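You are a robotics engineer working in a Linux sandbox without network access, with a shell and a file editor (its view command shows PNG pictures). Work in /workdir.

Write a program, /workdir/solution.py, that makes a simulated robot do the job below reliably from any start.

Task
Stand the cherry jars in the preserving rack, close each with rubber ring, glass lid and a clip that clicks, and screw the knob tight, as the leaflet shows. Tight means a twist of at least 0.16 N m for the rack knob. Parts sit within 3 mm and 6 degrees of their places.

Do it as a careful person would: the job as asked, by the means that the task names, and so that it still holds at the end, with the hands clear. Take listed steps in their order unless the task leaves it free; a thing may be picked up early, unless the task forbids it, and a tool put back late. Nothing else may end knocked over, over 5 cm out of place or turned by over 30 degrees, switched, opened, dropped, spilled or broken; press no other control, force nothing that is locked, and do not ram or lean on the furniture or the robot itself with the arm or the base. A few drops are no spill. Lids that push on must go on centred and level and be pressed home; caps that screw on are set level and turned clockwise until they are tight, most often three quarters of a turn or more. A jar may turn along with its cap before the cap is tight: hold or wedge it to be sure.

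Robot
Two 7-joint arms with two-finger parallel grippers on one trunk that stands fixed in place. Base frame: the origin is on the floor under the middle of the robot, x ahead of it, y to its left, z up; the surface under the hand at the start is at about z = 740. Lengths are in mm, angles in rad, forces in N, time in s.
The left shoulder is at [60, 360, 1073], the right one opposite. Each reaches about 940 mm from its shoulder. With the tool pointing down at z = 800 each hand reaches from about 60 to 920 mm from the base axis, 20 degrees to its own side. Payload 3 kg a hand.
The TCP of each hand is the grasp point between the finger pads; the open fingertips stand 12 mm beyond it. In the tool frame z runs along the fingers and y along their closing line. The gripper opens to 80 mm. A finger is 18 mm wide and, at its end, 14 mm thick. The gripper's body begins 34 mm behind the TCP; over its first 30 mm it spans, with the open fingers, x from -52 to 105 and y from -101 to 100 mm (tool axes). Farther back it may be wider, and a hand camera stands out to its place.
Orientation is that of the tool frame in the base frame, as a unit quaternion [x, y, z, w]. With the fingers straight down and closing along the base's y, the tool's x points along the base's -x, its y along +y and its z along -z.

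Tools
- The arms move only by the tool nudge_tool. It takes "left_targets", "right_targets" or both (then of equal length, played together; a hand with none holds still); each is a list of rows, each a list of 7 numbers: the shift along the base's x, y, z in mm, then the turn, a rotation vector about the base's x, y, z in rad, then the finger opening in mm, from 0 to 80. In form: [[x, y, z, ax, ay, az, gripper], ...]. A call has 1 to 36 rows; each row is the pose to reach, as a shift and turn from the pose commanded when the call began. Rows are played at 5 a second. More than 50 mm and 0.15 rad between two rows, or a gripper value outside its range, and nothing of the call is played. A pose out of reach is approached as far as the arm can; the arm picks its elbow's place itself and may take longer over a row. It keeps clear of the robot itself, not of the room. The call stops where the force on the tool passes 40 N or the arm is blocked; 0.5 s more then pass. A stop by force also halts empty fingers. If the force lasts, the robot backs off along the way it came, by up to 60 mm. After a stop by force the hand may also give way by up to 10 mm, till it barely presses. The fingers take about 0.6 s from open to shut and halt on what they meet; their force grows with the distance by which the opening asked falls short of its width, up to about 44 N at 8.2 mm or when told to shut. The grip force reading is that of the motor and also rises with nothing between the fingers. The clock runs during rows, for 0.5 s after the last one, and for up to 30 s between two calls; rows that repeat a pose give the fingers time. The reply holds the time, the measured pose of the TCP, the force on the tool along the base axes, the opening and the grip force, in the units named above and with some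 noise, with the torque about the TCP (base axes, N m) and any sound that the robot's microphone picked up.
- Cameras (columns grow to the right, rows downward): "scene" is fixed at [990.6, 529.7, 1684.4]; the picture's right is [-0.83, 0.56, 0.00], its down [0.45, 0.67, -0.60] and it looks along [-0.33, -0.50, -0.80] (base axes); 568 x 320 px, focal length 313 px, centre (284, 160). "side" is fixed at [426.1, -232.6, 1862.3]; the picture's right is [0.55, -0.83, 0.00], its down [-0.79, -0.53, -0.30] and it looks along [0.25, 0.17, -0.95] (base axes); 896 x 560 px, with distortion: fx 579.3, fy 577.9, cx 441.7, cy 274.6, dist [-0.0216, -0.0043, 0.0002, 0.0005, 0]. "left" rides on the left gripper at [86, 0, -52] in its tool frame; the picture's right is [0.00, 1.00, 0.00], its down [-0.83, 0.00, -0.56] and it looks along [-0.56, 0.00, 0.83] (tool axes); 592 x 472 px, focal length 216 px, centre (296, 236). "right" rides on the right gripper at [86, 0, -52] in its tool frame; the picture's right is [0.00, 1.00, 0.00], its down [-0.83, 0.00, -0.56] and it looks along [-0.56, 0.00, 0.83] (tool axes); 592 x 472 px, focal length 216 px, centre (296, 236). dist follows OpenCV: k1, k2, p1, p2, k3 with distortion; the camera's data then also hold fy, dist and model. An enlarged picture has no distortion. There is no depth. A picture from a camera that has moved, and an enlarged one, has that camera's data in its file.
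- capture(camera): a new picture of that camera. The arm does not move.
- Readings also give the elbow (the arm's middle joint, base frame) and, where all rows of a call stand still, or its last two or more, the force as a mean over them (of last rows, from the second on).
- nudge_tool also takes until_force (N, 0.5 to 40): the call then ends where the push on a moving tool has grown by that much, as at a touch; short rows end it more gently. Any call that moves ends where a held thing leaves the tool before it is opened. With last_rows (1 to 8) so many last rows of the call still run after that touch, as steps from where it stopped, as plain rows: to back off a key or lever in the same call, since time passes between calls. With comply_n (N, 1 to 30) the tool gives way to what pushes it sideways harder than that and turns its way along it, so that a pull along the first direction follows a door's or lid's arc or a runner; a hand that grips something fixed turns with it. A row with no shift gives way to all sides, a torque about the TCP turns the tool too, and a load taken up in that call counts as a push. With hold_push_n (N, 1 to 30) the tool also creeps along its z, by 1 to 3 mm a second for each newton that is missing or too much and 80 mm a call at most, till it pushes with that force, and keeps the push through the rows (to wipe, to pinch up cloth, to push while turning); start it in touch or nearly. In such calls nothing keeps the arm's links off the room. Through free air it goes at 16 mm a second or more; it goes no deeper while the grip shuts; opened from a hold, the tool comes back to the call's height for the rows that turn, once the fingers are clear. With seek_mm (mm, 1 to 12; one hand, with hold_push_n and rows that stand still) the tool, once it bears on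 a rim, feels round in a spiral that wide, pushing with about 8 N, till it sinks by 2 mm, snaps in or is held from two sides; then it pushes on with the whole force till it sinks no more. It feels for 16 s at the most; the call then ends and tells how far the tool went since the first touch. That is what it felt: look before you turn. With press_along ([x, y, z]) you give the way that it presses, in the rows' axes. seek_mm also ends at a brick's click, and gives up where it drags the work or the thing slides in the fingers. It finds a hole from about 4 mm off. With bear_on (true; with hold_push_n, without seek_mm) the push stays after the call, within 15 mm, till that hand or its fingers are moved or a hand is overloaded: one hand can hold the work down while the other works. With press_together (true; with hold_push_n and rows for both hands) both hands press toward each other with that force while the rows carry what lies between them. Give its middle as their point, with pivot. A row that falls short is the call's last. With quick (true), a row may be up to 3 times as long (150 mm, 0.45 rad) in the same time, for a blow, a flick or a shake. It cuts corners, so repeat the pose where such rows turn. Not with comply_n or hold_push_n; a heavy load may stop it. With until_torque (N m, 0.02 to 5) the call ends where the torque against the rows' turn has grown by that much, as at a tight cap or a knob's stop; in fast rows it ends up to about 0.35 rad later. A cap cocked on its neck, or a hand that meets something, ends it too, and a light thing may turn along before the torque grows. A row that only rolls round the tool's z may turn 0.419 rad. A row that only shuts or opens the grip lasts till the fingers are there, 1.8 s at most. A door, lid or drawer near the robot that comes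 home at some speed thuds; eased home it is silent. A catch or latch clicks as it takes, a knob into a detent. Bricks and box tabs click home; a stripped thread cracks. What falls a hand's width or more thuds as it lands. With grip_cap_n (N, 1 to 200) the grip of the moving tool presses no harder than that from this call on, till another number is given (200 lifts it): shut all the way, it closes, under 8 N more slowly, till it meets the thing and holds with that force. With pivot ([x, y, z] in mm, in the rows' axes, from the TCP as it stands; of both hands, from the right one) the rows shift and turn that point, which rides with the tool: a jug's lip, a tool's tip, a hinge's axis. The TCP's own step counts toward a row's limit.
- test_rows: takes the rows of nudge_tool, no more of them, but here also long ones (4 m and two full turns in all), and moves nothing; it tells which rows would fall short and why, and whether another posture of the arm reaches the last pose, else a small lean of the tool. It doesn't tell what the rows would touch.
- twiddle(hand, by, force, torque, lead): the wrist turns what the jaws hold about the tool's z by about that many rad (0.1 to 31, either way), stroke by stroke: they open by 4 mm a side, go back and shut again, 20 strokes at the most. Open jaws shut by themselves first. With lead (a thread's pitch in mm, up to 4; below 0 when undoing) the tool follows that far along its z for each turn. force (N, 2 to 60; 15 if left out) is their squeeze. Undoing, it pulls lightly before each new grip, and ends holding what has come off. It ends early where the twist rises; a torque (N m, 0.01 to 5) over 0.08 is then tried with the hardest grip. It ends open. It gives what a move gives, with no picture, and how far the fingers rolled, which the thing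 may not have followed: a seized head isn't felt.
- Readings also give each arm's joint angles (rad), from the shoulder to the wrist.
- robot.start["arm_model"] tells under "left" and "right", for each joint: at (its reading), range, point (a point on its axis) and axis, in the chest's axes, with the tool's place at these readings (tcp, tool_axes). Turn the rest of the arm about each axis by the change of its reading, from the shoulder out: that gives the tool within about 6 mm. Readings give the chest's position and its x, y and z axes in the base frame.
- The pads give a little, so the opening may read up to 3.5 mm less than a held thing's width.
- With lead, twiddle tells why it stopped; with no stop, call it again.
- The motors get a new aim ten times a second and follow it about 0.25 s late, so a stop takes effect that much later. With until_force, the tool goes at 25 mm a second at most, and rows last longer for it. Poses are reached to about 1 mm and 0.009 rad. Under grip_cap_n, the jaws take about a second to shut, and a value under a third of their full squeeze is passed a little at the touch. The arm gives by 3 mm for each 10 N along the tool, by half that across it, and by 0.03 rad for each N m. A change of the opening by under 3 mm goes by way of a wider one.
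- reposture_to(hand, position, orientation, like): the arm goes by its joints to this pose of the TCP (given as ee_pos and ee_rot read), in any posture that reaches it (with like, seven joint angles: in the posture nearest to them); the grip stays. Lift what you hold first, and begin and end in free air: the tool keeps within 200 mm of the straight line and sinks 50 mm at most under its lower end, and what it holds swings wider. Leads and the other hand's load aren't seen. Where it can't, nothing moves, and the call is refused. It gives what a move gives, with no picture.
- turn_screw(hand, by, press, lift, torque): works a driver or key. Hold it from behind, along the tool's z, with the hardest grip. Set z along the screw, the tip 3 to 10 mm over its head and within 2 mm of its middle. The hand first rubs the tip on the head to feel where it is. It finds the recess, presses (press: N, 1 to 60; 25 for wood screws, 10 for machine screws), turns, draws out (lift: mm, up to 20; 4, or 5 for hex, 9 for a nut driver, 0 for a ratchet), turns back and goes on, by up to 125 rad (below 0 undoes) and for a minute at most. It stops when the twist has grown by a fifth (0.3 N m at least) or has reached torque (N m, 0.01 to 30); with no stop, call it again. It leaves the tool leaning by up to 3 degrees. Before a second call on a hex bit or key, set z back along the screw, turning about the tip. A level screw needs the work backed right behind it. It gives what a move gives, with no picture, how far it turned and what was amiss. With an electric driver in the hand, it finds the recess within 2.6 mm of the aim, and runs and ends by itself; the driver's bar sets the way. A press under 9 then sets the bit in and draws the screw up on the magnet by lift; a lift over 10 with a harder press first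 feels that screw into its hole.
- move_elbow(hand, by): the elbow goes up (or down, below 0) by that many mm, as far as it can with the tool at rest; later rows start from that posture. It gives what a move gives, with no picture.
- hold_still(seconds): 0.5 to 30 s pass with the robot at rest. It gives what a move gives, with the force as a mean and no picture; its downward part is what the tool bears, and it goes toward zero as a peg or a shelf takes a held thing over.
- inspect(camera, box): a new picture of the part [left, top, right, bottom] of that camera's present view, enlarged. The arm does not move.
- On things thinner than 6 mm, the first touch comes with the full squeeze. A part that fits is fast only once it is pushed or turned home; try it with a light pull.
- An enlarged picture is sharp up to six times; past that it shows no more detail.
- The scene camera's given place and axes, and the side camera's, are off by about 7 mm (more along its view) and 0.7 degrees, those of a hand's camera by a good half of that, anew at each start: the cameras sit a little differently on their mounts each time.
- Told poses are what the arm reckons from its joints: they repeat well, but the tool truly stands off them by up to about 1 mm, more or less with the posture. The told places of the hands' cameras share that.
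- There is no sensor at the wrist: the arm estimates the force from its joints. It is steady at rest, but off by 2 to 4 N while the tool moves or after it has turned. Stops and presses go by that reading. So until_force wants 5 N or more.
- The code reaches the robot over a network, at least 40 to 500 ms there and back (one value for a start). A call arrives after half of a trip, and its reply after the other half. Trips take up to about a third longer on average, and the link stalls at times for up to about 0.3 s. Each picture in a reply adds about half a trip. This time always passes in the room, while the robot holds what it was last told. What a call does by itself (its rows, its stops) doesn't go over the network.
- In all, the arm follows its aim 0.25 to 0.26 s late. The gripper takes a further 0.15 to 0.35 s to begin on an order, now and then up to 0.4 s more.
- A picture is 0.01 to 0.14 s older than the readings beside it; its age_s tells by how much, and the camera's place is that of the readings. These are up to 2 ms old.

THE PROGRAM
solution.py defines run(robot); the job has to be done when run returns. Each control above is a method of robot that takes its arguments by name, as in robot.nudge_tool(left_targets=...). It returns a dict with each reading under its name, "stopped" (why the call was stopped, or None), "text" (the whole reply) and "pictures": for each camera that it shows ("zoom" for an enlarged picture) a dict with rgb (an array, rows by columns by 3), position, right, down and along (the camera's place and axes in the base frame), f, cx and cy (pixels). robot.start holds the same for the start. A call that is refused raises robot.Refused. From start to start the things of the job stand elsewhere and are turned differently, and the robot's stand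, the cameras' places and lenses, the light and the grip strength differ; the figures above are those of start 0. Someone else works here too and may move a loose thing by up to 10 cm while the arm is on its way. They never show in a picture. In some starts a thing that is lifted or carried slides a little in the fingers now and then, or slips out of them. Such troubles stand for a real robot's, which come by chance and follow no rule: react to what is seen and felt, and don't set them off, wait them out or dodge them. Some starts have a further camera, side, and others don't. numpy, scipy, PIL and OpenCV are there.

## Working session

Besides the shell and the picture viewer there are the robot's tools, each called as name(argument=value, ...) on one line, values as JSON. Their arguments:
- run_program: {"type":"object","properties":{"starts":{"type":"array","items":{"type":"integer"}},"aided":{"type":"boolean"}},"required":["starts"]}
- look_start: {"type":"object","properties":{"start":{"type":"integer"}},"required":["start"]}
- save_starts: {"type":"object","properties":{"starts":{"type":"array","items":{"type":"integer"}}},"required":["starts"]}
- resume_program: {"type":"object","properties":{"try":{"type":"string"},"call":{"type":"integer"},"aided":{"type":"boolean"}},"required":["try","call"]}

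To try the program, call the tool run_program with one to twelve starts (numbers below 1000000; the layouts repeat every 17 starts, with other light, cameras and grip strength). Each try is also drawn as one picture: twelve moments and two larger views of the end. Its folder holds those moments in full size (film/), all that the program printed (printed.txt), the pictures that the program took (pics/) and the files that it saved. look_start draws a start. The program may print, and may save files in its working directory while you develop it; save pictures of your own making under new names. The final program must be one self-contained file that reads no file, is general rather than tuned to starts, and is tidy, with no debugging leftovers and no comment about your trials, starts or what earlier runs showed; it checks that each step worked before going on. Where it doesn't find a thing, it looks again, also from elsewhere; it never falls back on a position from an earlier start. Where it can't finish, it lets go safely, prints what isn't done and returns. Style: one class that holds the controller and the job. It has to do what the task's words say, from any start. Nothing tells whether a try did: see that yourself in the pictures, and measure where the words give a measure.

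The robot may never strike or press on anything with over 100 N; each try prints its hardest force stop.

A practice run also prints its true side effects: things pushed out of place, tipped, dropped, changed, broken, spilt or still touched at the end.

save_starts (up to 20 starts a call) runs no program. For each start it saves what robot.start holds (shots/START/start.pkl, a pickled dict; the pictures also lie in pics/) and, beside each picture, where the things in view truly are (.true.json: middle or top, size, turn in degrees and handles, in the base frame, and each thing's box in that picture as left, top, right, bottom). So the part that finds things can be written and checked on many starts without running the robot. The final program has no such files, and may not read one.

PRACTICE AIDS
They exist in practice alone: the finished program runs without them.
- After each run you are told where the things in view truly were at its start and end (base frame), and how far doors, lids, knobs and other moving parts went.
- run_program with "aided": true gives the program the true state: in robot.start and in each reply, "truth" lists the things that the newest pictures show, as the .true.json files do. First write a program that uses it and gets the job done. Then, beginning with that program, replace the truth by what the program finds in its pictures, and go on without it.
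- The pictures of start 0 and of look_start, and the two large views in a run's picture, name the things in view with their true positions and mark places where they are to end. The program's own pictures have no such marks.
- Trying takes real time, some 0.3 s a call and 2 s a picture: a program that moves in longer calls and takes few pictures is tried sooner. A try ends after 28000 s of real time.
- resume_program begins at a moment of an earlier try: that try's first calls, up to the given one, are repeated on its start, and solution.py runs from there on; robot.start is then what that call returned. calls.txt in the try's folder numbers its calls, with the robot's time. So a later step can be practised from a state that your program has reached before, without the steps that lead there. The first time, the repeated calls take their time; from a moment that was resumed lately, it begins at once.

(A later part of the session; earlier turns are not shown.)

run_program(starts=[1,2,3,5,6,8,9,10,13,14,15,16], aided=true)

```text
start 1: the program ran to its end; ended at 38 s after 32 calls; force stops 0; side effects: none; picture: runs/009_start1/film.png
truly, at the start (base frame, mm): preserving rack middle [804.0, -71.0, 813.0], turned -67.0 degrees; small cherry jar middle [908.0, 297.0, 780.0], turned 97.0 degrees; rubber jar ring middle [565.0, -188.0, 757.0], turned -11.0 degrees; glass jar lid middle [897.0, -365.0, 746.0], turned 165.0 degrees; small cherry jar middle [644.0, 128.0, 780.0], turned -180.0 degrees; rubber jar ring middle [563.0, -261.0, 757.0], turned 9.0 degrees; glass jar lid middle [873.0, -271.0, 746.0], turned 49.0 degrees; small cherry jar middle [695.0, 306.0, 780.0], turned 77.0 degrees; rubber jar ring middle [562.0, -337.0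, 757.0], turned 4.0 degrees; glass jar lid middle [622.0, 9.0, 746.0], turned -13.0 degrees; small cherry jar middle [592.0, 226.0, 780.0], turned -130.0 degrees; rubber jar ring middle [560.0, -413.0, 757.0], turned -16.0 degrees; glass jar lid middle [727.0, -301.0, 746.0], turned -67.0 degrees; spring clip middle [512.0, 287.0, 761.0], turned 127.0 degrees; spring clip middle [853.0, 201.0, 761.0], turned -74.0 degrees; spring clip middle [612.0, 395.0, 761.0], turned 83.0 degrees
truly, at the end (base frame, mm): preserving rack middle [804.0, -71.0, 813.0], turned -67.0 degrees; small cherry jar middle [908.0, 297.0, 780.0], turned 97.0 degrees; rubber jar ring middle [565.0, -188.0, 757.0], turned -11.0 degrees; glass jar lid middle [897.0, -365.0, 746.0], turned 165.0 degrees; small cherry jar middle [644.0, 128.0, 780.0], turned -180.0 degrees; rubber jar ring middle [563.0, -261.0, 757.0], turned 9.0 degrees; glass jar lid middle [873.0, -271.0, 746.0], turned 49.0 degrees; small cherry jar middle [695.0, 306.0, 780.0], turned 77.0 degrees; rubber jar ring middle [562.0, -337.0, 757.0], turned 4.0 degrees; glass jar lid middle [622.0, 9.0, 746.0], turned -13.0 degrees; small cherry jar middle [592.0, 226.0, 780.0], turned -130.0 degrees; rubber jar ring middle [560.0, -413.0, 757.0], turned -16.0 degrees; glass jar lid middle [727.0, -301.0, 746.0], turned -67.0 degrees; spring clip middle [512.0, 287.0, 761.0], turned 127.0 degrees; spring clip middle [853.0, 201.0, 761.0], turned -74.0 degrees; spring clip middle [612.0, 395.0, 761.0], turned 83.0 degrees

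start 2: the program ran to its end; ended at 38 s after 32 calls; force stops 0; side effects: none; picture: runs/009_start2/film.png
truly, at the start (base frame, mm): preserving rack middle [449.0, -79.0, 813.0], turned 77.0 degrees; small cherry jar middle [672.0, 85.0, 780.0], turned 60.0 degrees; rubber jar ring middle [435.0, -299.0, 757.0], turned -8.0 degrees; glass jar lid middle [571.0, -384.0, 746.0], turned 105.0 degrees; small cherry jar middle [393.0, 387.0, 780.0], turned -120.0 degrees; rubber jar ring middle [437.0, -373.0, 757.0], turned 12.0 degrees; glass jar lid middle [756.0, -424.0, 746.0], turned 137.0 degrees; small cherry jar middle [721.0, -89.0, 780.0], turned -99.0 degrees; rubber jar ring middle [440.0, -448.0, 757.0], turned 7.0 degrees; glass jar lid middle [624.0, -222.0, 746.0], turned -83.0 degrees; small cherry jar middle [489.0, 104.0, 780.0], turned 65.0 degrees; rubber jar ring middle [443.0, -525.0, 757.0], turned -13.0 degrees; glass jar lid middle [636.0, -470.0, 746.0], turned -96.0 degrees; spring clip middle [622.0, -10.0, 761.0], turned -5.0 degrees; spring clip middle [472.0, 291.0, 761.0], turned 117.0 degrees; spring clip middle [715.0, 195.0, 761.0], turned 26.0 degrees
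truly, at the end (base frame, mm): preserving rack middle [449.0, -79.0, 813.0], turned 77.0 degrees; small cherry jar middle [672.0, 85.0, 780.0], turned 60.0 degrees; rubber jar ring middle [435.0, -299.0, 757.0], turned -8.0 degrees; glass jar lid middle [571.0, -384.0, 746.0], turned 105.0 degrees; small cherry jar middle [393.0, 387.0, 780.0], turned -120.0 degrees; rubber jar ring middle [437.0, -373.0, 757.0], turned 12.0 degrees; glass jar lid middle [756.0, -424.0, 746.0], turned 137.0 degrees; small cherry jar middle [721.0, -89.0, 780.0], turned -99.0 degrees; rubber jar ring middle [440.0, -448.0, 757.0], turned 7.0 degrees; glass jar lid middle [624.0, -222.0, 746.0], turned -83.0 degrees; small cherry jar middle [489.0, 104.0, 780.0], turned 65.0 degrees; rubber jar ring middle [443.0, -525.0, 757.0], turned -13.0 degrees; glass jar lid middle [636.0, -470.0, 746.0], turned -96.0 degrees; spring clip middle [622.0, -10.0, 761.0], turned -5.0 degrees; spring clip middle [472.0, 291.0, 761.0], turned 117.0 degrees; spring clip middle [715.0, 195.0, 761.0], turned 26.0 degrees

start 3: the program ran to its end; ended at 41 s after 32 calls; force stops 0; side effects: none; picture: runs/009_start3/film.png
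truly, at the start (base frame, mm): preserving rack middle [581.0, 3.0, 813.0], turned -93.0 degrees; small cherry jar middle [527.0, 185.0, 780.0], turned 39.0 degrees; rubber jar ring middle [424.0, -135.0, 757.0], turned -10.0 degrees; glass jar lid middle [574.0, -285.0, 746.0], turned 85.0 degrees; small cherry jar middle [679.0, 221.0, 780.0], turned -164.0 degrees; rubber jar ring middle [423.0, -209.0, 757.0], turned 10.0 degrees; glass jar lid middle [754.0, -146.0, 746.0], turned -10.0 degrees; small cherry jar middle [741.0, 26.0, 780.0], turned 60.0 degrees; rubber jar ring middle [423.0, -284.0, 757.0], turned 5.0 degrees; glass jar lid middle [519.0, -444.0, 746.0], turned -27.0 degrees; small cherry jar middle [411.0, 501.0, 780.0], turned 56.0 degrees; rubber jar ring middle [422.0, -360.0, 757.0], turned -15.0 degrees; glass jar lid middle [716.0, -260.0, 746.0], turned -38.0 degrees; spring clip middle [386.0, 20.0, 761.0], turned -92.0 degrees; spring clip middle [447.0, 185.0, 761.0], turned -101.0 degrees; spring clip middle [702.0, 383.0, 761.0], turned -18.0 degrees
truly, at the end (base frame, mm): preserving rack middle [581.0, 3.0, 813.0], turned -93.0 degrees; small cherry jar middle [527.0, 185.0, 780.0], turned 39.0 degrees; rubber jar ring middle [424.0, -135.0, 757.0], turned -10.0 degrees; glass jar lid middle [574.0, -285.0, 746.0], turned 85.0 degrees; small cherry jar middle [679.0, 221.0, 780.0], turned -164.0 degrees; rubber jar ring middle [423.0, -209.0, 757.0], turned 10.0 degrees; glass jar lid middle [754.0, -146.0, 746.0], turned -10.0 degrees; small cherry jar middle [741.0, 26.0, 780.0], turned 60.0 degrees; rubber jar ring middle [423.0, -284.0, 757.0], turned 5.0 degrees; glass jar lid middle [519.0, -444.0, 746.0], turned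 -27.0 degrees; small cherry jar middle [411.0, 501.0, 780.0], turned 56.0 degrees; rubber jar ring middle [422.0, -360.0, 757.0], turned -15.0 degrees; glass jar lid middle [716.0, -260.0, 746.0], turned -38.0 degrees; spring clip middle [386.0, 20.0, 761.0], turned -92.0 degrees; spring clip middle [447.0, 185.0, 761.0], turned -101.0 degrees; spring clip middle [702.0, 383.0, 761.0], turned -18.0 degrees

start 5: the program ran to its end; ended at 43 s after 32 calls; force stops 0; side effects: none; picture: runs/009_start5/film.png
truly, at the start (base frame, mm): preserving rack middle [523.0, 4.0, 813.0], turned -83.0 degrees; small cherry jar middle [591.0, 287.0, 780.0], turned -79.0 degrees; rubber jar ring middle [383.0, -174.0, 757.0], turned -15.0 degrees; glass jar lid middle [701.0, 54.0, 746.0], turned -35.0 degrees; small cherry jar middle [491.0, 421.0, 780.0], turned -19.0 degrees; rubber jar ring middle [377.0, -247.0, 757.0], turned 5.0 degrees; glass jar lid middle [484.0, -174.0, 746.0], turned -177.0 degrees; small cherry jar middle [427.0, 235.0, 780.0], turned 132.0 degrees; rubber jar ring middle [370.0, -322.0, 757.0], turned 0.0 degrees; glass jar lid middle [627.0, -246.0, 746.0], turned -141.0 degrees; small cherry jar middle [338.0, 315.0, 780.0], turned -99.0 degrees; rubber jar ring middle [363.0, -398.0, 757.0], turned -20.0 degrees; glass jar lid middle [568.0, -339.0, 746.0], turned -39.0 degrees; spring clip middle [613.0, 192.0, 761.0], turned -76.0 degrees; spring clip middle [456.0, 325.0, 761.0], turned 41.0 degrees; spring clip middle [633.0, 391.0, 761.0], turned -157.0 degrees
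truly, at the end (base frame, mm): preserving rack middle [523.0, 4.0, 813.0], turned -83.0 degrees; small cherry jar middle [591.0, 287.0, 780.0], turned -79.0 degrees; rubber jar ring middle [383.0, -174.0, 757.0], turned -15.0 degrees; glass jar lid middle [701.0, 54.0, 746.0], turned -35.0 degrees; small cherry jar middle [491.0, 421.0, 780.0], turned -19.0 degrees; rubber jar ring middle [377.0, -247.0, 757.0], turned 5.0 degrees; glass jar lid middle [484.0, -174.0, 746.0], turned -177.0 degrees; small cherry jar middle [427.0, 235.0, 780.0], turned 132.0 degrees; rubber jar ring middle [370.0, -322.0, 757.0], turned 0.0 degrees; glass jar lid middle [627.0, -246.0, 746.0], turned -141.0 degrees; small cherry jar middle [338.0, 315.0, 780.0], turned -99.0 degrees; rubber jar ring middle [363.0, -398.0, 757.0], turned -20.0 degrees; glass jar lid middle [568.0, -339.0, 746.0], turned -39.0 degrees; spring clip middle [613.0, 192.0, 761.0], turned -76.0 degrees; spring clip middle [456.0, 325.0, 761.0], turned 41.0 degrees; spring clip middle [633.0, 391.0, 761.0], turned -157.0 degrees

start 6: the program ran to its end; ended at 36 s after 32 calls; force stops 0; side effects: none; picture: runs/009_start6/film.png
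truly, at the start (base frame, mm): preserving rack middle [695.0, -104.0, 813.0], turned -90.0 degrees; small cherry jar middle [468.0, -97.0, 780.0], turned -72.0 degrees; rubber jar ring middle [498.0, -231.0, 757.0], turned -20.0 degrees; glass jar lid middle [653.0, -414.0, 746.0], turned -53.0 degrees; small cherry jar middle [566.0, 157.0, 780.0], turned 158.0 degrees; rubber jar ring middle [486.0, -303.0, 757.0], turned 0.0 degrees; glass jar lid middle [695.0, -575.0, 746.0], turned 148.0 degrees; small cherry jar middle [726.0, 157.0, 780.0], turned -111.0 degrees; rubber jar ring middle [473.0, -377.0, 757.0], turned -5.0 degrees; glass jar lid middle [771.0, -264.0, 746.0], turned -150.0 degrees; small cherry jar middle [620.0, 66.0, 780.0], turned 24.0 degrees; rubber jar ring middle [460.0, -453.0, 757.0], turned -25.0 degrees; glass jar lid middle [470.0, -604.0, 746.0], turned -83.0 degrees; spring clip middle [444.0, 107.0, 761.0], turned 115.0 degrees; spring clip middle [629.0, 256.0, 761.0], turned -78.0 degrees; spring clip middle [552.0, 239.0, 761.0], turned 146.0 degrees
truly, at the end (base frame, mm): preserving rack middle [695.0, -104.0, 813.0], turned -90.0 degrees; small cherry jar middle [468.0, -97.0, 780.0], turned -72.0 degrees; rubber jar ring middle [498.0, -231.0, 757.0], turned -20.0 degrees; glass jar lid middle [653.0, -414.0, 746.0], turned -53.0 degrees; small cherry jar middle [566.0, 157.0, 780.0], turned 158.0 degrees; rubber jar ring middle [486.0, -303.0, 757.0], turned 0.0 degrees; glass jar lid middle [695.0, -575.0, 746.0], turned 148.0 degrees; small cherry jar middle [726.0, 157.0, 780.0], turned -111.0 degrees; rubber jar ring middle [473.0, -377.0, 757.0], turned -5.0 degrees; glass jar lid middle [771.0, -264.0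, 746.0], turned -150.0 degrees; small cherry jar middle [620.0, 66.0, 780.0], turned 24.0 degrees; rubber jar ring middle [460.0, -453.0, 757.0], turned -25.0 degrees; glass jar lid middle [470.0, -604.0, 746.0], turned -83.0 degrees; spring clip middle [444.0, 107.0, 761.0], turned 115.0 degrees; spring clip middle [629.0, 256.0, 761.0], turned -78.0 degrees; spring clip middle [552.0, 239.0, 761.0], turned 146.0 degrees

start 8: the program ran to its end; ended at 37 s after 32 calls; force stops 0; side effects: none; picture: runs/009_start8/film.png
truly, at the start (base frame, mm): preserving rack middle [554.0, -172.0, 813.0], turned -88.0 degrees; small cherry jar middle [735.0, 75.0, 780.0], turned -122.0 degrees; rubber jar ring middle [458.0, -351.0, 757.0], turned -15.0 degrees; glass jar lid middle [685.0, -444.0, 746.0], turned -54.0 degrees; small cherry jar middle [747.0, -24.0, 780.0], turned 65.0 degrees; rubber jar ring middle [453.0, -424.0, 757.0], turned 5.0 degrees; glass jar lid middle [767.0, -564.0, 746.0], turned 23.0 degrees; small cherry jar middle [717.0, -122.0, 780.0], turned 88.0 degrees; rubber jar ring middle [447.0, -499.0, 757.0], turned 0.0 degrees; glass jar lid middle [423.0, 8.0, 746.0], turned -45.0 degrees; small cherry jar middle [627.0, 12.0, 780.0], turned 7.0 degrees; rubber jar ring middle [441.0, -576.0, 757.0], turned -20.0 degrees; glass jar lid middle [555.0, -416.0, 746.0], turned 77.0 degrees; spring clip middle [388.0, 227.0, 761.0], turned 65.0 degrees; spring clip middle [541.0, 36.0, 761.0], turned 52.0 degrees; spring clip middle [454.0, 124.0, 761.0], turned 107.0 degrees
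truly, at the end (base frame, mm): preserving rack middle [554.0, -172.0, 813.0], turned -88.0 degrees; small cherry jar middle [735.0, 75.0, 780.0], turned -122.0 degrees; rubber jar ring middle [458.0, -351.0, 757.0], turned -15.0 degrees; glass jar lid middle [685.0, -444.0, 746.0], turned -54.0 degrees; small cherry jar middle [747.0, -24.0, 780.0], turned 65.0 degrees; rubber jar ring middle [453.0, -424.0, 757.0], turned 5.0 degrees; glass jar lid middle [767.0, -564.0, 746.0], turned 23.0 degrees; small cherry jar middle [717.0, -122.0, 780.0], turned 88.0 degrees; rubber jar ring middle [447.0, -499.0, 757.0], turned 0.0 degrees; glass jar lid middle [423.0, 8.0, 746.0], turned -45.0 degrees; small cherry jar middle [627.0, 12.0, 780.0], turned 7.0 degrees; rubber jar ring middle [441.0, -576.0, 757.0], turned -20.0 degrees; glass jar lid middle [555.0, -416.0, 746.0], turned 77.0 degrees; spring clip middle [388.0, 227.0, 761.0], turned 65.0 degrees; spring clip middle [541.0, 36.0, 761.0], turned 52.0 degrees; spring clip middle [454.0, 124.0, 761.0], turned 107.0 degrees

start 9: the program ran to its end; ended at 50 s after 32 calls; force stops 0; side effects: none; picture: runs/009_start9/film.png
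truly, at the start (base frame, mm): preserving rack middle [681.0, -92.0, 813.0], turned -91.0 degrees; small cherry jar middle [617.0, 272.0, 780.0], turned 26.0 degrees; rubber jar ring middle [568.0, -278.0, 757.0], turned -6.0 degrees; glass jar lid middle [832.0, -407.0, 746.0], turned 95.0 degrees; small cherry jar middle [700.0, 145.0, 780.0], turned -169.0 degrees; rubber jar ring middle [572.0, -351.0, 757.0], turned 14.0 degrees; glass jar lid middle [834.0, -180.0, 746.0], turned 90.0 degrees; small cherry jar middle [872.0, 133.0, 780.0], turned -56.0 degrees; rubber jar ring middle [577.0, -426.0, 757.0], turned 9.0 degrees; glass jar lid middle [729.0, -296.0, 746.0], turned -80.0 degrees; small cherry jar middle [518.0, -152.0, 780.0], turned 132.0 degrees; rubber jar ring middle [582.0, -503.0, 757.0], turned -11.0 degrees; glass jar lid middle [815.0, -571.0, 746.0], turned -160.0 degrees; spring clip middle [683.0, 64.0, 761.0], turned 17.0 degrees; spring clip middle [517.0, 135.0, 761.0], turned -114.0 degrees; spring clip middle [522.0, 301.0, 761.0], turned -178.0 degrees
truly, at the end (base frame, mm): preserving rack middle [681.0, -92.0, 813.0], turned -91.0 degrees; small cherry jar middle [617.0, 272.0, 780.0], turned 26.0 degrees; rubber jar ring middle [568.0, -278.0, 757.0], turned -6.0 degrees; glass jar lid middle [832.0, -407.0, 746.0], turned 95.0 degrees; small cherry jar middle [700.0, 145.0, 780.0], turned -169.0 degrees; rubber jar ring middle [572.0, -351.0, 757.0], turned 14.0 degrees; glass jar lid middle [834.0, -180.0, 746.0], turned 90.0 degrees; small cherry jar middle [872.0, 133.0, 780.0], turned -56.0 degrees; rubber jar ring middle [577.0, -426.0, 757.0], turned 9.0 degrees; glass jar lid middle [729.0, -296.0, 746.0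], turned -80.0 degrees; small cherry jar middle [518.0, -152.0, 780.0], turned 132.0 degrees; rubber jar ring middle [582.0, -503.0, 757.0], turned -11.0 degrees; glass jar lid middle [815.0, -571.0, 746.0], turned -160.0 degrees; spring clip middle [683.0, 64.0, 761.0], turned 17.0 degrees; spring clip middle [517.0, 135.0, 761.0], turned -114.0 degrees; spring clip middle [522.0, 301.0, 761.0], turned -178.0 degrees

start 10: the program ran to its end; ended at 40 s after 32 calls; force stops 0; side effects: none; picture: runs/009_start10/film.png
truly, at the start (base frame, mm): preserving rack middle [618.0, -150.0, 813.0], turned -90.0 degrees; small cherry jar middle [527.0, 232.0, 780.0], turned -180.0 degrees; rubber jar ring middle [474.0, -334.0, 757.0], turned 1.0 degrees; glass jar lid middle [640.0, -603.0, 746.0], turned -113.0 degrees; small cherry jar middle [650.0, 89.0, 780.0], turned 177.0 degrees; rubber jar ring middle [488.0, -406.0, 757.0], turned 21.0 degrees; glass jar lid middle [777.0, -223.0, 746.0], turned -4.0 degrees; small cherry jar middle [781.0, -108.0, 780.0], turned -75.0 degrees; rubber jar ring middle [502.0, -480.0, 757.0], turned 16.0 degrees; glass jar lid middle [442.0, -177.0, 746.0], turned -41.0 degrees; small cherry jar middle [736.0, 18.0, 780.0], turned 176.0 degrees; rubber jar ring middle [516.0, -556.0, 757.0], turned -4.0 degrees; glass jar lid middle [808.0, -517.0, 746.0], turned 97.0 degrees; spring clip middle [453.0, 7.0, 761.0], turned 94.0 degrees; spring clip middle [522.0, -18.0, 761.0], turned -166.0 degrees; spring clip middle [473.0, 354.0, 761.0], turned -115.0 degrees
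truly, at the end (base frame, mm): preserving rack middle [618.0, -150.0, 813.0], turned -90.0 degrees; small cherry jar middle [527.0, 232.0, 780.0], turned -180.0 degrees; rubber jar ring middle [474.0, -334.0, 757.0], turned 1.0 degrees; glass jar lid middle [640.0, -603.0, 746.0], turned -113.0 degrees; small cherry jar middle [650.0, 89.0, 780.0], turned 177.0 degrees; rubber jar ring middle [488.0, -406.0, 757.0], turned 21.0 degrees; glass jar lid middle [777.0, -223.0, 746.0], turned -4.0 degrees; small cherry jar middle [781.0, -108.0, 780.0], turned -75.0 degrees; rubber jar ring middle [502.0, -480.0, 757.0], turned 16.0 degrees; glass jar lid middle [442.0, -177.0, 746.0], turned -41.0 degrees; small cherry jar middle [736.0, 18.0, 780.0], turned 176.0 degrees; rubber jar ring middle [516.0, -556.0, 757.0], turned -4.0 degrees; glass jar lid middle [808.0, -517.0, 746.0], turned 97.0 degrees; spring clip middle [453.0, 7.0, 761.0], turned 94.0 degrees; spring clip middle [522.0, -18.0, 761.0], turned -166.0 degrees; spring clip middle [473.0, 354.0, 761.0], turned -115.0 degrees

start 13: the program ran to its end; ended at 38 s after 32 calls; force stops 0; side effects: none; picture: runs/009_start13/film.png
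truly, at the start (base frame, mm): preserving rack middle [673.0, -14.0, 813.0], turned -92.0 degrees; small cherry jar middle [749.0, 201.0, 780.0], turned -64.0 degrees; rubber jar ring middle [547.0, -203.0, 757.0], turned -16.0 degrees; glass jar lid middle [660.0, -275.0, 746.0], turned 63.0 degrees; small cherry jar middle [701.0, 321.0, 780.0], turned 150.0 degrees; rubber jar ring middle [539.0, -276.0, 757.0], turned 4.0 degrees; glass jar lid middle [751.0, -218.0, 746.0], turned -66.0 degrees; small cherry jar middle [653.0, 151.0, 780.0], turned -53.0 degrees; rubber jar ring middle [532.0, -351.0, 757.0], turned -1.0 degrees; glass jar lid middle [649.0, -166.0, 746.0], turned -91.0 degrees; small cherry jar middle [543.0, 189.0, 780.0], turned 91.0 degrees; rubber jar ring middle [524.0, -427.0, 757.0], turned -21.0 degrees; glass jar lid middle [787.0, -399.0, 746.0], turned 14.0 degrees; spring clip middle [584.0, 318.0, 761.0], turned 14.0 degrees; spring clip middle [500.0, 114.0, 761.0], turned 46.0 degrees; spring clip middle [501.0, 39.0, 761.0], turned 170.0 degrees
truly, at the end (base frame, mm): preserving rack middle [673.0, -14.0, 813.0], turned -92.0 degrees; small cherry jar middle [749.0, 201.0, 780.0], turned -64.0 degrees; rubber jar ring middle [547.0, -203.0, 757.0], turned -16.0 degrees; glass jar lid middle [660.0, -275.0, 746.0], turned 63.0 degrees; small cherry jar middle [701.0, 321.0, 780.0], turned 150.0 degrees; rubber jar ring middle [539.0, -276.0, 757.0], turned 4.0 degrees; glass jar lid middle [751.0, -218.0, 746.0], turned -66.0 degrees; small cherry jar middle [653.0, 151.0, 780.0], turned -53.0 degrees; rubber jar ring middle [532.0, -351.0, 757.0], turned -1.0 degrees; glass jar lid middle [649.0, -166.0, 746.0],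 turned -91.0 degrees; small cherry jar middle [543.0, 189.0, 780.0], turned 91.0 degrees; rubber jar ring middle [524.0, -427.0, 757.0], turned -21.0 degrees; glass jar lid middle [787.0, -399.0, 746.0], turned 14.0 degrees; spring clip middle [584.0, 318.0, 761.0], turned 14.0 degrees; spring clip middle [500.0, 114.0, 761.0], turned 46.0 degrees; spring clip middle [501.0, 39.0, 761.0], turned 170.0 degrees

start 14: the program ran to its end; ended at 39 s after 32 calls; force stops 0; side effects: none; picture: runs/009_start14/film.png
truly, at the start (base frame, mm): preserving rack middle [534.0, 23.0, 813.0], turned 15.0 degrees; small cherry jar middle [349.0, 170.0, 780.0], turned -74.0 degrees; rubber jar ring middle [371.0, -232.0, 757.0], turned -9.0 degrees; glass jar lid middle [650.0, -162.0, 746.0], turned -55.0 degrees; small cherry jar middle [650.0, 208.0, 780.0], turned -101.0 degrees; rubber jar ring middle [372.0, -305.0, 757.0], turned 11.0 degrees; glass jar lid middle [495.0, -194.0, 746.0], turned 87.0 degrees; small cherry jar middle [340.0, 75.0, 780.0], turned 68.0 degrees; rubber jar ring middle [374.0, -380.0, 757.0], turned 6.0 degrees; glass jar lid middle [607.0, -282.0, 746.0], turned 180.0 degrees; small cherry jar middle [471.0, 340.0, 780.0], turned -164.0 degrees; rubber jar ring middle [375.0, -457.0, 757.0], turned -14.0 degrees; glass jar lid middle [473.0, -388.0, 746.0], turned -113.0 degrees; spring clip middle [446.0, 181.0, 761.0], turned -159.0 degrees; spring clip middle [472.0, 252.0, 761.0], turned -54.0 degrees; spring clip middle [339.0, 474.0, 761.0], turned 120.0 degrees
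truly, at the end (base frame, mm): preserving rack middle [534.0, 23.0, 813.0], turned 15.0 degrees; small cherry jar middle [349.0, 170.0, 780.0], turned -74.0 degrees; rubber jar ring middle [371.0, -232.0, 757.0], turned -9.0 degrees; glass jar lid middle [650.0, -162.0, 746.0], turned -55.0 degrees; small cherry jar middle [650.0, 208.0, 780.0], turned -101.0 degrees; rubber jar ring middle [372.0, -305.0, 757.0], turned 11.0 degrees; glass jar lid middle [495.0, -194.0, 746.0], turned 87.0 degrees; small cherry jar middle [340.0, 75.0, 780.0], turned 68.0 degrees; rubber jar ring middle [374.0, -380.0, 757.0], turned 6.0 degrees; glass jar lid middle [607.0, -282.0, 746.0], turned 180.0 degrees; small cherry jar middle [471.0, 340.0, 780.0], turned -164.0 degrees; rubber jar ring middle [375.0, -457.0, 757.0], turned -14.0 degrees; glass jar lid middle [473.0, -388.0, 746.0], turned -113.0 degrees; spring clip middle [446.0, 181.0, 761.0], turned -159.0 degrees; spring clip middle [472.0, 252.0, 761.0], turned -54.0 degrees; spring clip middle [339.0, 474.0, 761.0], turned 120.0 degrees

start 15: the program ran to its end; ended at 32 s after 32 calls; force stops 0; side effects: none; picture: runs/009_start15/film.png
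truly, at the start (base frame, mm): preserving rack middle [495.0, 69.0, 813.0], turned -82.0 degrees; small cherry jar middle [614.0, 337.0, 780.0], turned 97.0 degrees; rubber jar ring middle [377.0, -125.0, 757.0], turned -9.0 degrees; glass jar lid middle [632.0, -153.0, 746.0], turned 15.0 degrees; small cherry jar middle [715.0, 289.0, 780.0], turned 98.0 degrees; rubber jar ring middle [379.0, -198.0, 757.0], turned 11.0 degrees; glass jar lid middle [523.0, -361.0, 746.0], turned 30.0 degrees; small cherry jar middle [445.0, 257.0, 780.0], turned -120.0 degrees; rubber jar ring middle [380.0, -273.0, 757.0], turned 6.0 degrees; glass jar lid middle [684.0, 21.0, 746.0], turned -110.0 degrees; small cherry jar middle [668.0, 179.0, 780.0], turned -159.0 degrees; rubber jar ring middle [382.0, -350.0, 757.0], turned -14.0 degrees; glass jar lid middle [513.0, -135.0, 746.0], turned -136.0 degrees; spring clip middle [381.0, 451.0, 761.0], turned 97.0 degrees; spring clip middle [424.0, 349.0, 761.0], turned 91.0 degrees; spring clip middle [341.0, 252.0, 761.0], turned 128.0 degrees
truly, at the end (base frame, mm): preserving rack middle [495.0, 69.0, 813.0], turned -82.0 degrees; small cherry jar middle [614.0, 337.0, 780.0], turned 97.0 degrees; rubber jar ring middle [377.0, -125.0, 757.0], turned -9.0 degrees; glass jar lid middle [632.0, -153.0, 746.0], turned 15.0 degrees; small cherry jar middle [715.0, 289.0, 780.0], turned 98.0 degrees; rubber jar ring middle [379.0, -198.0, 757.0], turned 11.0 degrees; glass jar lid middle [523.0, -361.0, 746.0], turned 30.0 degrees; small cherry jar middle [445.0, 257.0, 780.0], turned -120.0 degrees; rubber jar ring middle [380.0, -273.0, 757.0], turned 6.0 degrees; glass jar lid middle [684.0, 21.0, 746.0], turned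 -110.0 degrees; small cherry jar middle [668.0, 179.0, 780.0], turned -159.0 degrees; rubber jar ring middle [382.0, -350.0, 757.0], turned -14.0 degrees; glass jar lid middle [513.0, -135.0, 746.0], turned -136.0 degrees; spring clip middle [381.0, 451.0, 761.0], turned 97.0 degrees; spring clip middle [424.0, 349.0, 761.0], turned 91.0 degrees; spring clip middle [341.0, 252.0, 761.0], turned 128.0 degrees

start 16: the program ran to its end; ended at 33 s after 32 calls; force stops 0; side effects: none; picture: runs/009_start16/film.png
truly, at the start (base frame, mm): preserving rack middle [668.0, -50.0, 813.0], turned -90.0 degrees; small cherry jar middle [700.0, 162.0, 780.0], turned -128.0 degrees; rubber jar ring middle [557.0, -283.0, 757.0], turned -15.0 degrees; glass jar lid middle [697.0, -232.0, 746.0], turned -50.0 degrees; small cherry jar middle [830.0, 38.0, 780.0], turned -64.0 degrees; rubber jar ring middle [551.0, -356.0, 757.0], turned 5.0 degrees; glass jar lid middle [823.0, -153.0, 746.0], turned -146.0 degrees; small cherry jar middle [658.0, 352.0, 780.0], turned -155.0 degrees; rubber jar ring middle [545.0, -431.0, 757.0], turned 0.0 degrees; glass jar lid middle [722.0, -333.0, 746.0], turned -177.0 degrees; small cherry jar middle [516.0, 52.0, 780.0], turned -21.0 degrees; rubber jar ring middle [538.0, -507.0, 757.0], turned -20.0 degrees; glass jar lid middle [664.0, -523.0, 746.0], turned 2.0 degrees; spring clip middle [569.0, 208.0, 761.0], turned 61.0 degrees; spring clip middle [792.0, 154.0, 761.0], turned 162.0 degrees; spring clip middle [880.0, 177.0, 761.0], turned 58.0 degrees
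truly, at the end (base frame, mm): preserving rack middle [668.0, -50.0, 813.0], turned -90.0 degrees; small cherry jar middle [700.0, 162.0, 780.0], turned -128.0 degrees; rubber jar ring middle [557.0, -283.0, 757.0], turned -15.0 degrees; glass jar lid middle [697.0, -232.0, 746.0], turned -50.0 degrees; small cherry jar middle [830.0, 38.0, 780.0], turned -64.0 degrees; rubber jar ring middle [551.0, -356.0, 757.0], turned 5.0 degrees; glass jar lid middle [823.0, -153.0, 746.0], turned -146.0 degrees; small cherry jar middle [658.0, 352.0, 780.0], turned -155.0 degrees; rubber jar ring middle [545.0, -431.0, 757.0], turned 0.0 degrees; glass jar lid middle [722.0, -333.0, 746.0], turned -177.0 degrees; small cherry jar middle [516.0, 52.0, 780.0], turned -21.0 degrees; rubber jar ring middle [538.0, -507.0, 757.0], turned -20.0 degrees; glass jar lid middle [664.0, -523.0, 746.0], turned 2.0 degrees; spring clip middle [569.0, 208.0, 761.0], turned 61.0 degrees; spring clip middle [792.0, 154.0, 761.0], turned 162.0 degrees; spring clip middle [880.0, 177.0, 761.0], turned 58.0 degrees
```

```bash
ls /workdir/runs
```

```text
002_start0
003_start0
004_start0
005_start0
006_start0
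007_start0
008_start0
009_start1
009_start10
009_start13
009_start14
009_start15
009_start16
009_start2
009_start3
009_start5
009_start6
009_start8
009_start9
```

```bash
cd /workdir; ls; ls dev runs; cat dev/base.py; cat dev/e7.py
```

```text
dev
pics
runs
shots
solution.py
start0
dev:
base.py
cal.py
e1.py
e2.py
e3.py
e4.py
e5.py
e6.py
e7.py
geo.py
m1.py
m2.py
m3.py
m4.py
mont.py
pk.py

runs:
002_start0
003_start0
004_start0
005_start0
006_start0
007_start0
008_start0
009_start1
009_start10
009_start13
009_start14
009_start15
009_start16
009_start2
009_start3
009_start5
009_start6
009_start8
009_start9
import numpy as np, cv2, math, json, pickle
from scipy.spatial.transform import Rotation as Rot
np.set_printoptions(suppress=True, precision=2, linewidth=200)
DOWN = Rot.from_quat([0, 1, 0, 0])
def down(yaw=0.0, pitch=0.0):
    return Rot.from_euler('z', yaw) * Rot.from_euler('y', pitch) * DOWN
class Dev:
    def __init__(s, robot):
        s.r = robot; s.last = robot.start
        s.grip = {h: min(80, round(robot.start[h + '_grip_width'])) for h in ('left', 'right')}
        s.n = 0; s.pics = []; s.tag = ''; s.log = open('log.txt', 'w')
    def p(s, *a): print(*a, file=s.log, flush=True)
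    def save(s): pickle.dump(s.pics, open('pics.pkl', 'wb'))
    def pos(s, h): return np.array(s.last[h + '_ee_pos'])
    def rot(s, h): return Rot.from_quat(s.last[h + '_ee_rot'])
    def call(s, name, **kw):
        r = getattr(s.r, name)(**kw); s.n += 1
        for c, p in r.get('pictures', {}).items():
            s.pics.append(dict(p, call=s.n, hand=kw.get('camera'), tag=s.tag, ee=s.last.get(str(kw.get('camera')) + '_ee_pos'), q=s.last.get(str(kw.get('camera')) + '_ee_rot'), w=s.last.get(str(kw.get('camera')) + '_grip_width'), joints=s.last.get(str(kw.get('camera')) + '_joint angles')))
        if 'left_ee_pos' in r: s.last = r
        return r
    def go(s, h, p, R=None, g=None, step=45, hold=0, **kw):
        if g is not None: s.grip[h] = g
        R = s.rot(h) if R is None else R
        d = np.array(p, float) - s.pos(h); a = (R * s.rot(h).inv()).as_rotvec()
        n = max(1, int(math.ceil(max(np.linalg.norm(d) / step, np.linalg.norm(a) / 0.14))))
        rows = [[*(d * (i / n)), *(a * (i / n)), s.grip[h]] for i in range(1, n + 1)]
        rows += [rows[-1]] * hold
        rows = [[float(x) for x in r] for r in rows]
        if len(rows) > 36:
            s.call('nudge_tool', **{h + '_targets': rows[:36]}, **kw)
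            return s.go(h, p, R, g, step, hold, **kw)
        r = s.call('nudge_tool', **{h + '_targets': rows}, **kw)
        s.show(h, r)
        return r
    def show(s, h, r):
        extra = [l for l in r['text'].split('\n') if not l.startswith(('left_', 'right_', 'chest', 't:', 'truth')) and 'joints allow' not in l]
        s.p(s.n, 't', r['t'], h, r[h + '_ee_pos'], np.degrees((s.rot(h) * DOWN.inv()).as_rotvec()), 'F', r[h + '_contact_force'], 'T', r[h + '_ft_torque'], 'w', r[h + '_grip_width'], r[h + '_gripper_force'], r['stopped'], extra, list(r.get('pictures', {})))
    def cam(s, h):
        R = s.rot(h); p = s.pos(h)
        al = np.array([-0.5631, 0, 0.8264]); dn = np.array([-0.8264, 0, -0.5631])
        return dict(position=p + R.apply([86.8, 0, -51.8]), right=R.apply([0, 1, 0]), down=R.apply(dn), along=R.apply(al), f=216.4, cx=296., cy=236.)
    def zoom(s, h, P, half_mm):
        c = s.cam(h); d = np.array(P) - c['position']; z = d @ c['along']
        u = c['cx'] + c['f'] * (d @ c['right']) / z; v = c['cy'] + c['f'] * (d @ c['down']) / z
        hh = max(39.3, half_mm * c['f'] / z); hw = hh * 592 / 472
        u = np.clip(u, hw, 592 - hw); v = np.clip(v, hh, 472 - hh)
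        r = s.call('inspect', camera=h, box=[int(u - hw), int(v - hh), int(u + hw), int(v + hh)])
        s.p(s.n, 'zoom', h, P, r['text'])
        return r['pictures']['zoom']
    def aim(s, h, P, dist, yaw=0.0, elev=55.7):
        """camera looks at P from dist with the given elevation"""
        R = down(yaw, math.radians(elev - 55.73))
        al = R.apply([-0.5631, 0, 0.8264])
        return np.array(P) - dist * al - R.apply([86.8, 0, -51.8]), R
def run(robot):
    d = Dev(robot)
    truth = {}
    def keep(r):
        for t in r.get('truth') or []: truth[(t['name'], tuple(t['centre']))] = t
    keep(robot.start)
    for h, s in (('left', 1), ('right', -1)):
        d.go(h, [*d.pos(h)[:2], 1150])
        d.go(h, [450, s * 560, 1150], down())
    for h, s in (('left', 1), ('right', -1)):
        for k, (x, y) in enumerate(((560, 430), (680, 230), (540, 40))):
            d.go(h, [x, s * y, 1150], down(0, 0.2), hold=1)
            d.tag = 'wide'; keep(d.call('capture', camera=h))
            d.tag = 'mid'; keep(d.call('inspect', camera=h, box=[99, 0, 493, 314]))
            if k == 0:
                d.tag = 'f80'; d.call('inspect', camera=h, box=[156, 220, 436, 443])
                d.call('nudge_tool', **{h + '_targets': [[0] * 6 + [12]] * 2})
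                d.tag = 'f12'; d.call('inspect', camera=h, box=[226, 264, 366, 376])
                d.call('nudge_tool', **{h + '_targets': [[0] * 6 + [80]] * 2})
        d.go(h, [450, s * 560, 1150], down())
    d.save()
    json.dump(list(truth.values()), open('truth.json', 'w'))
```

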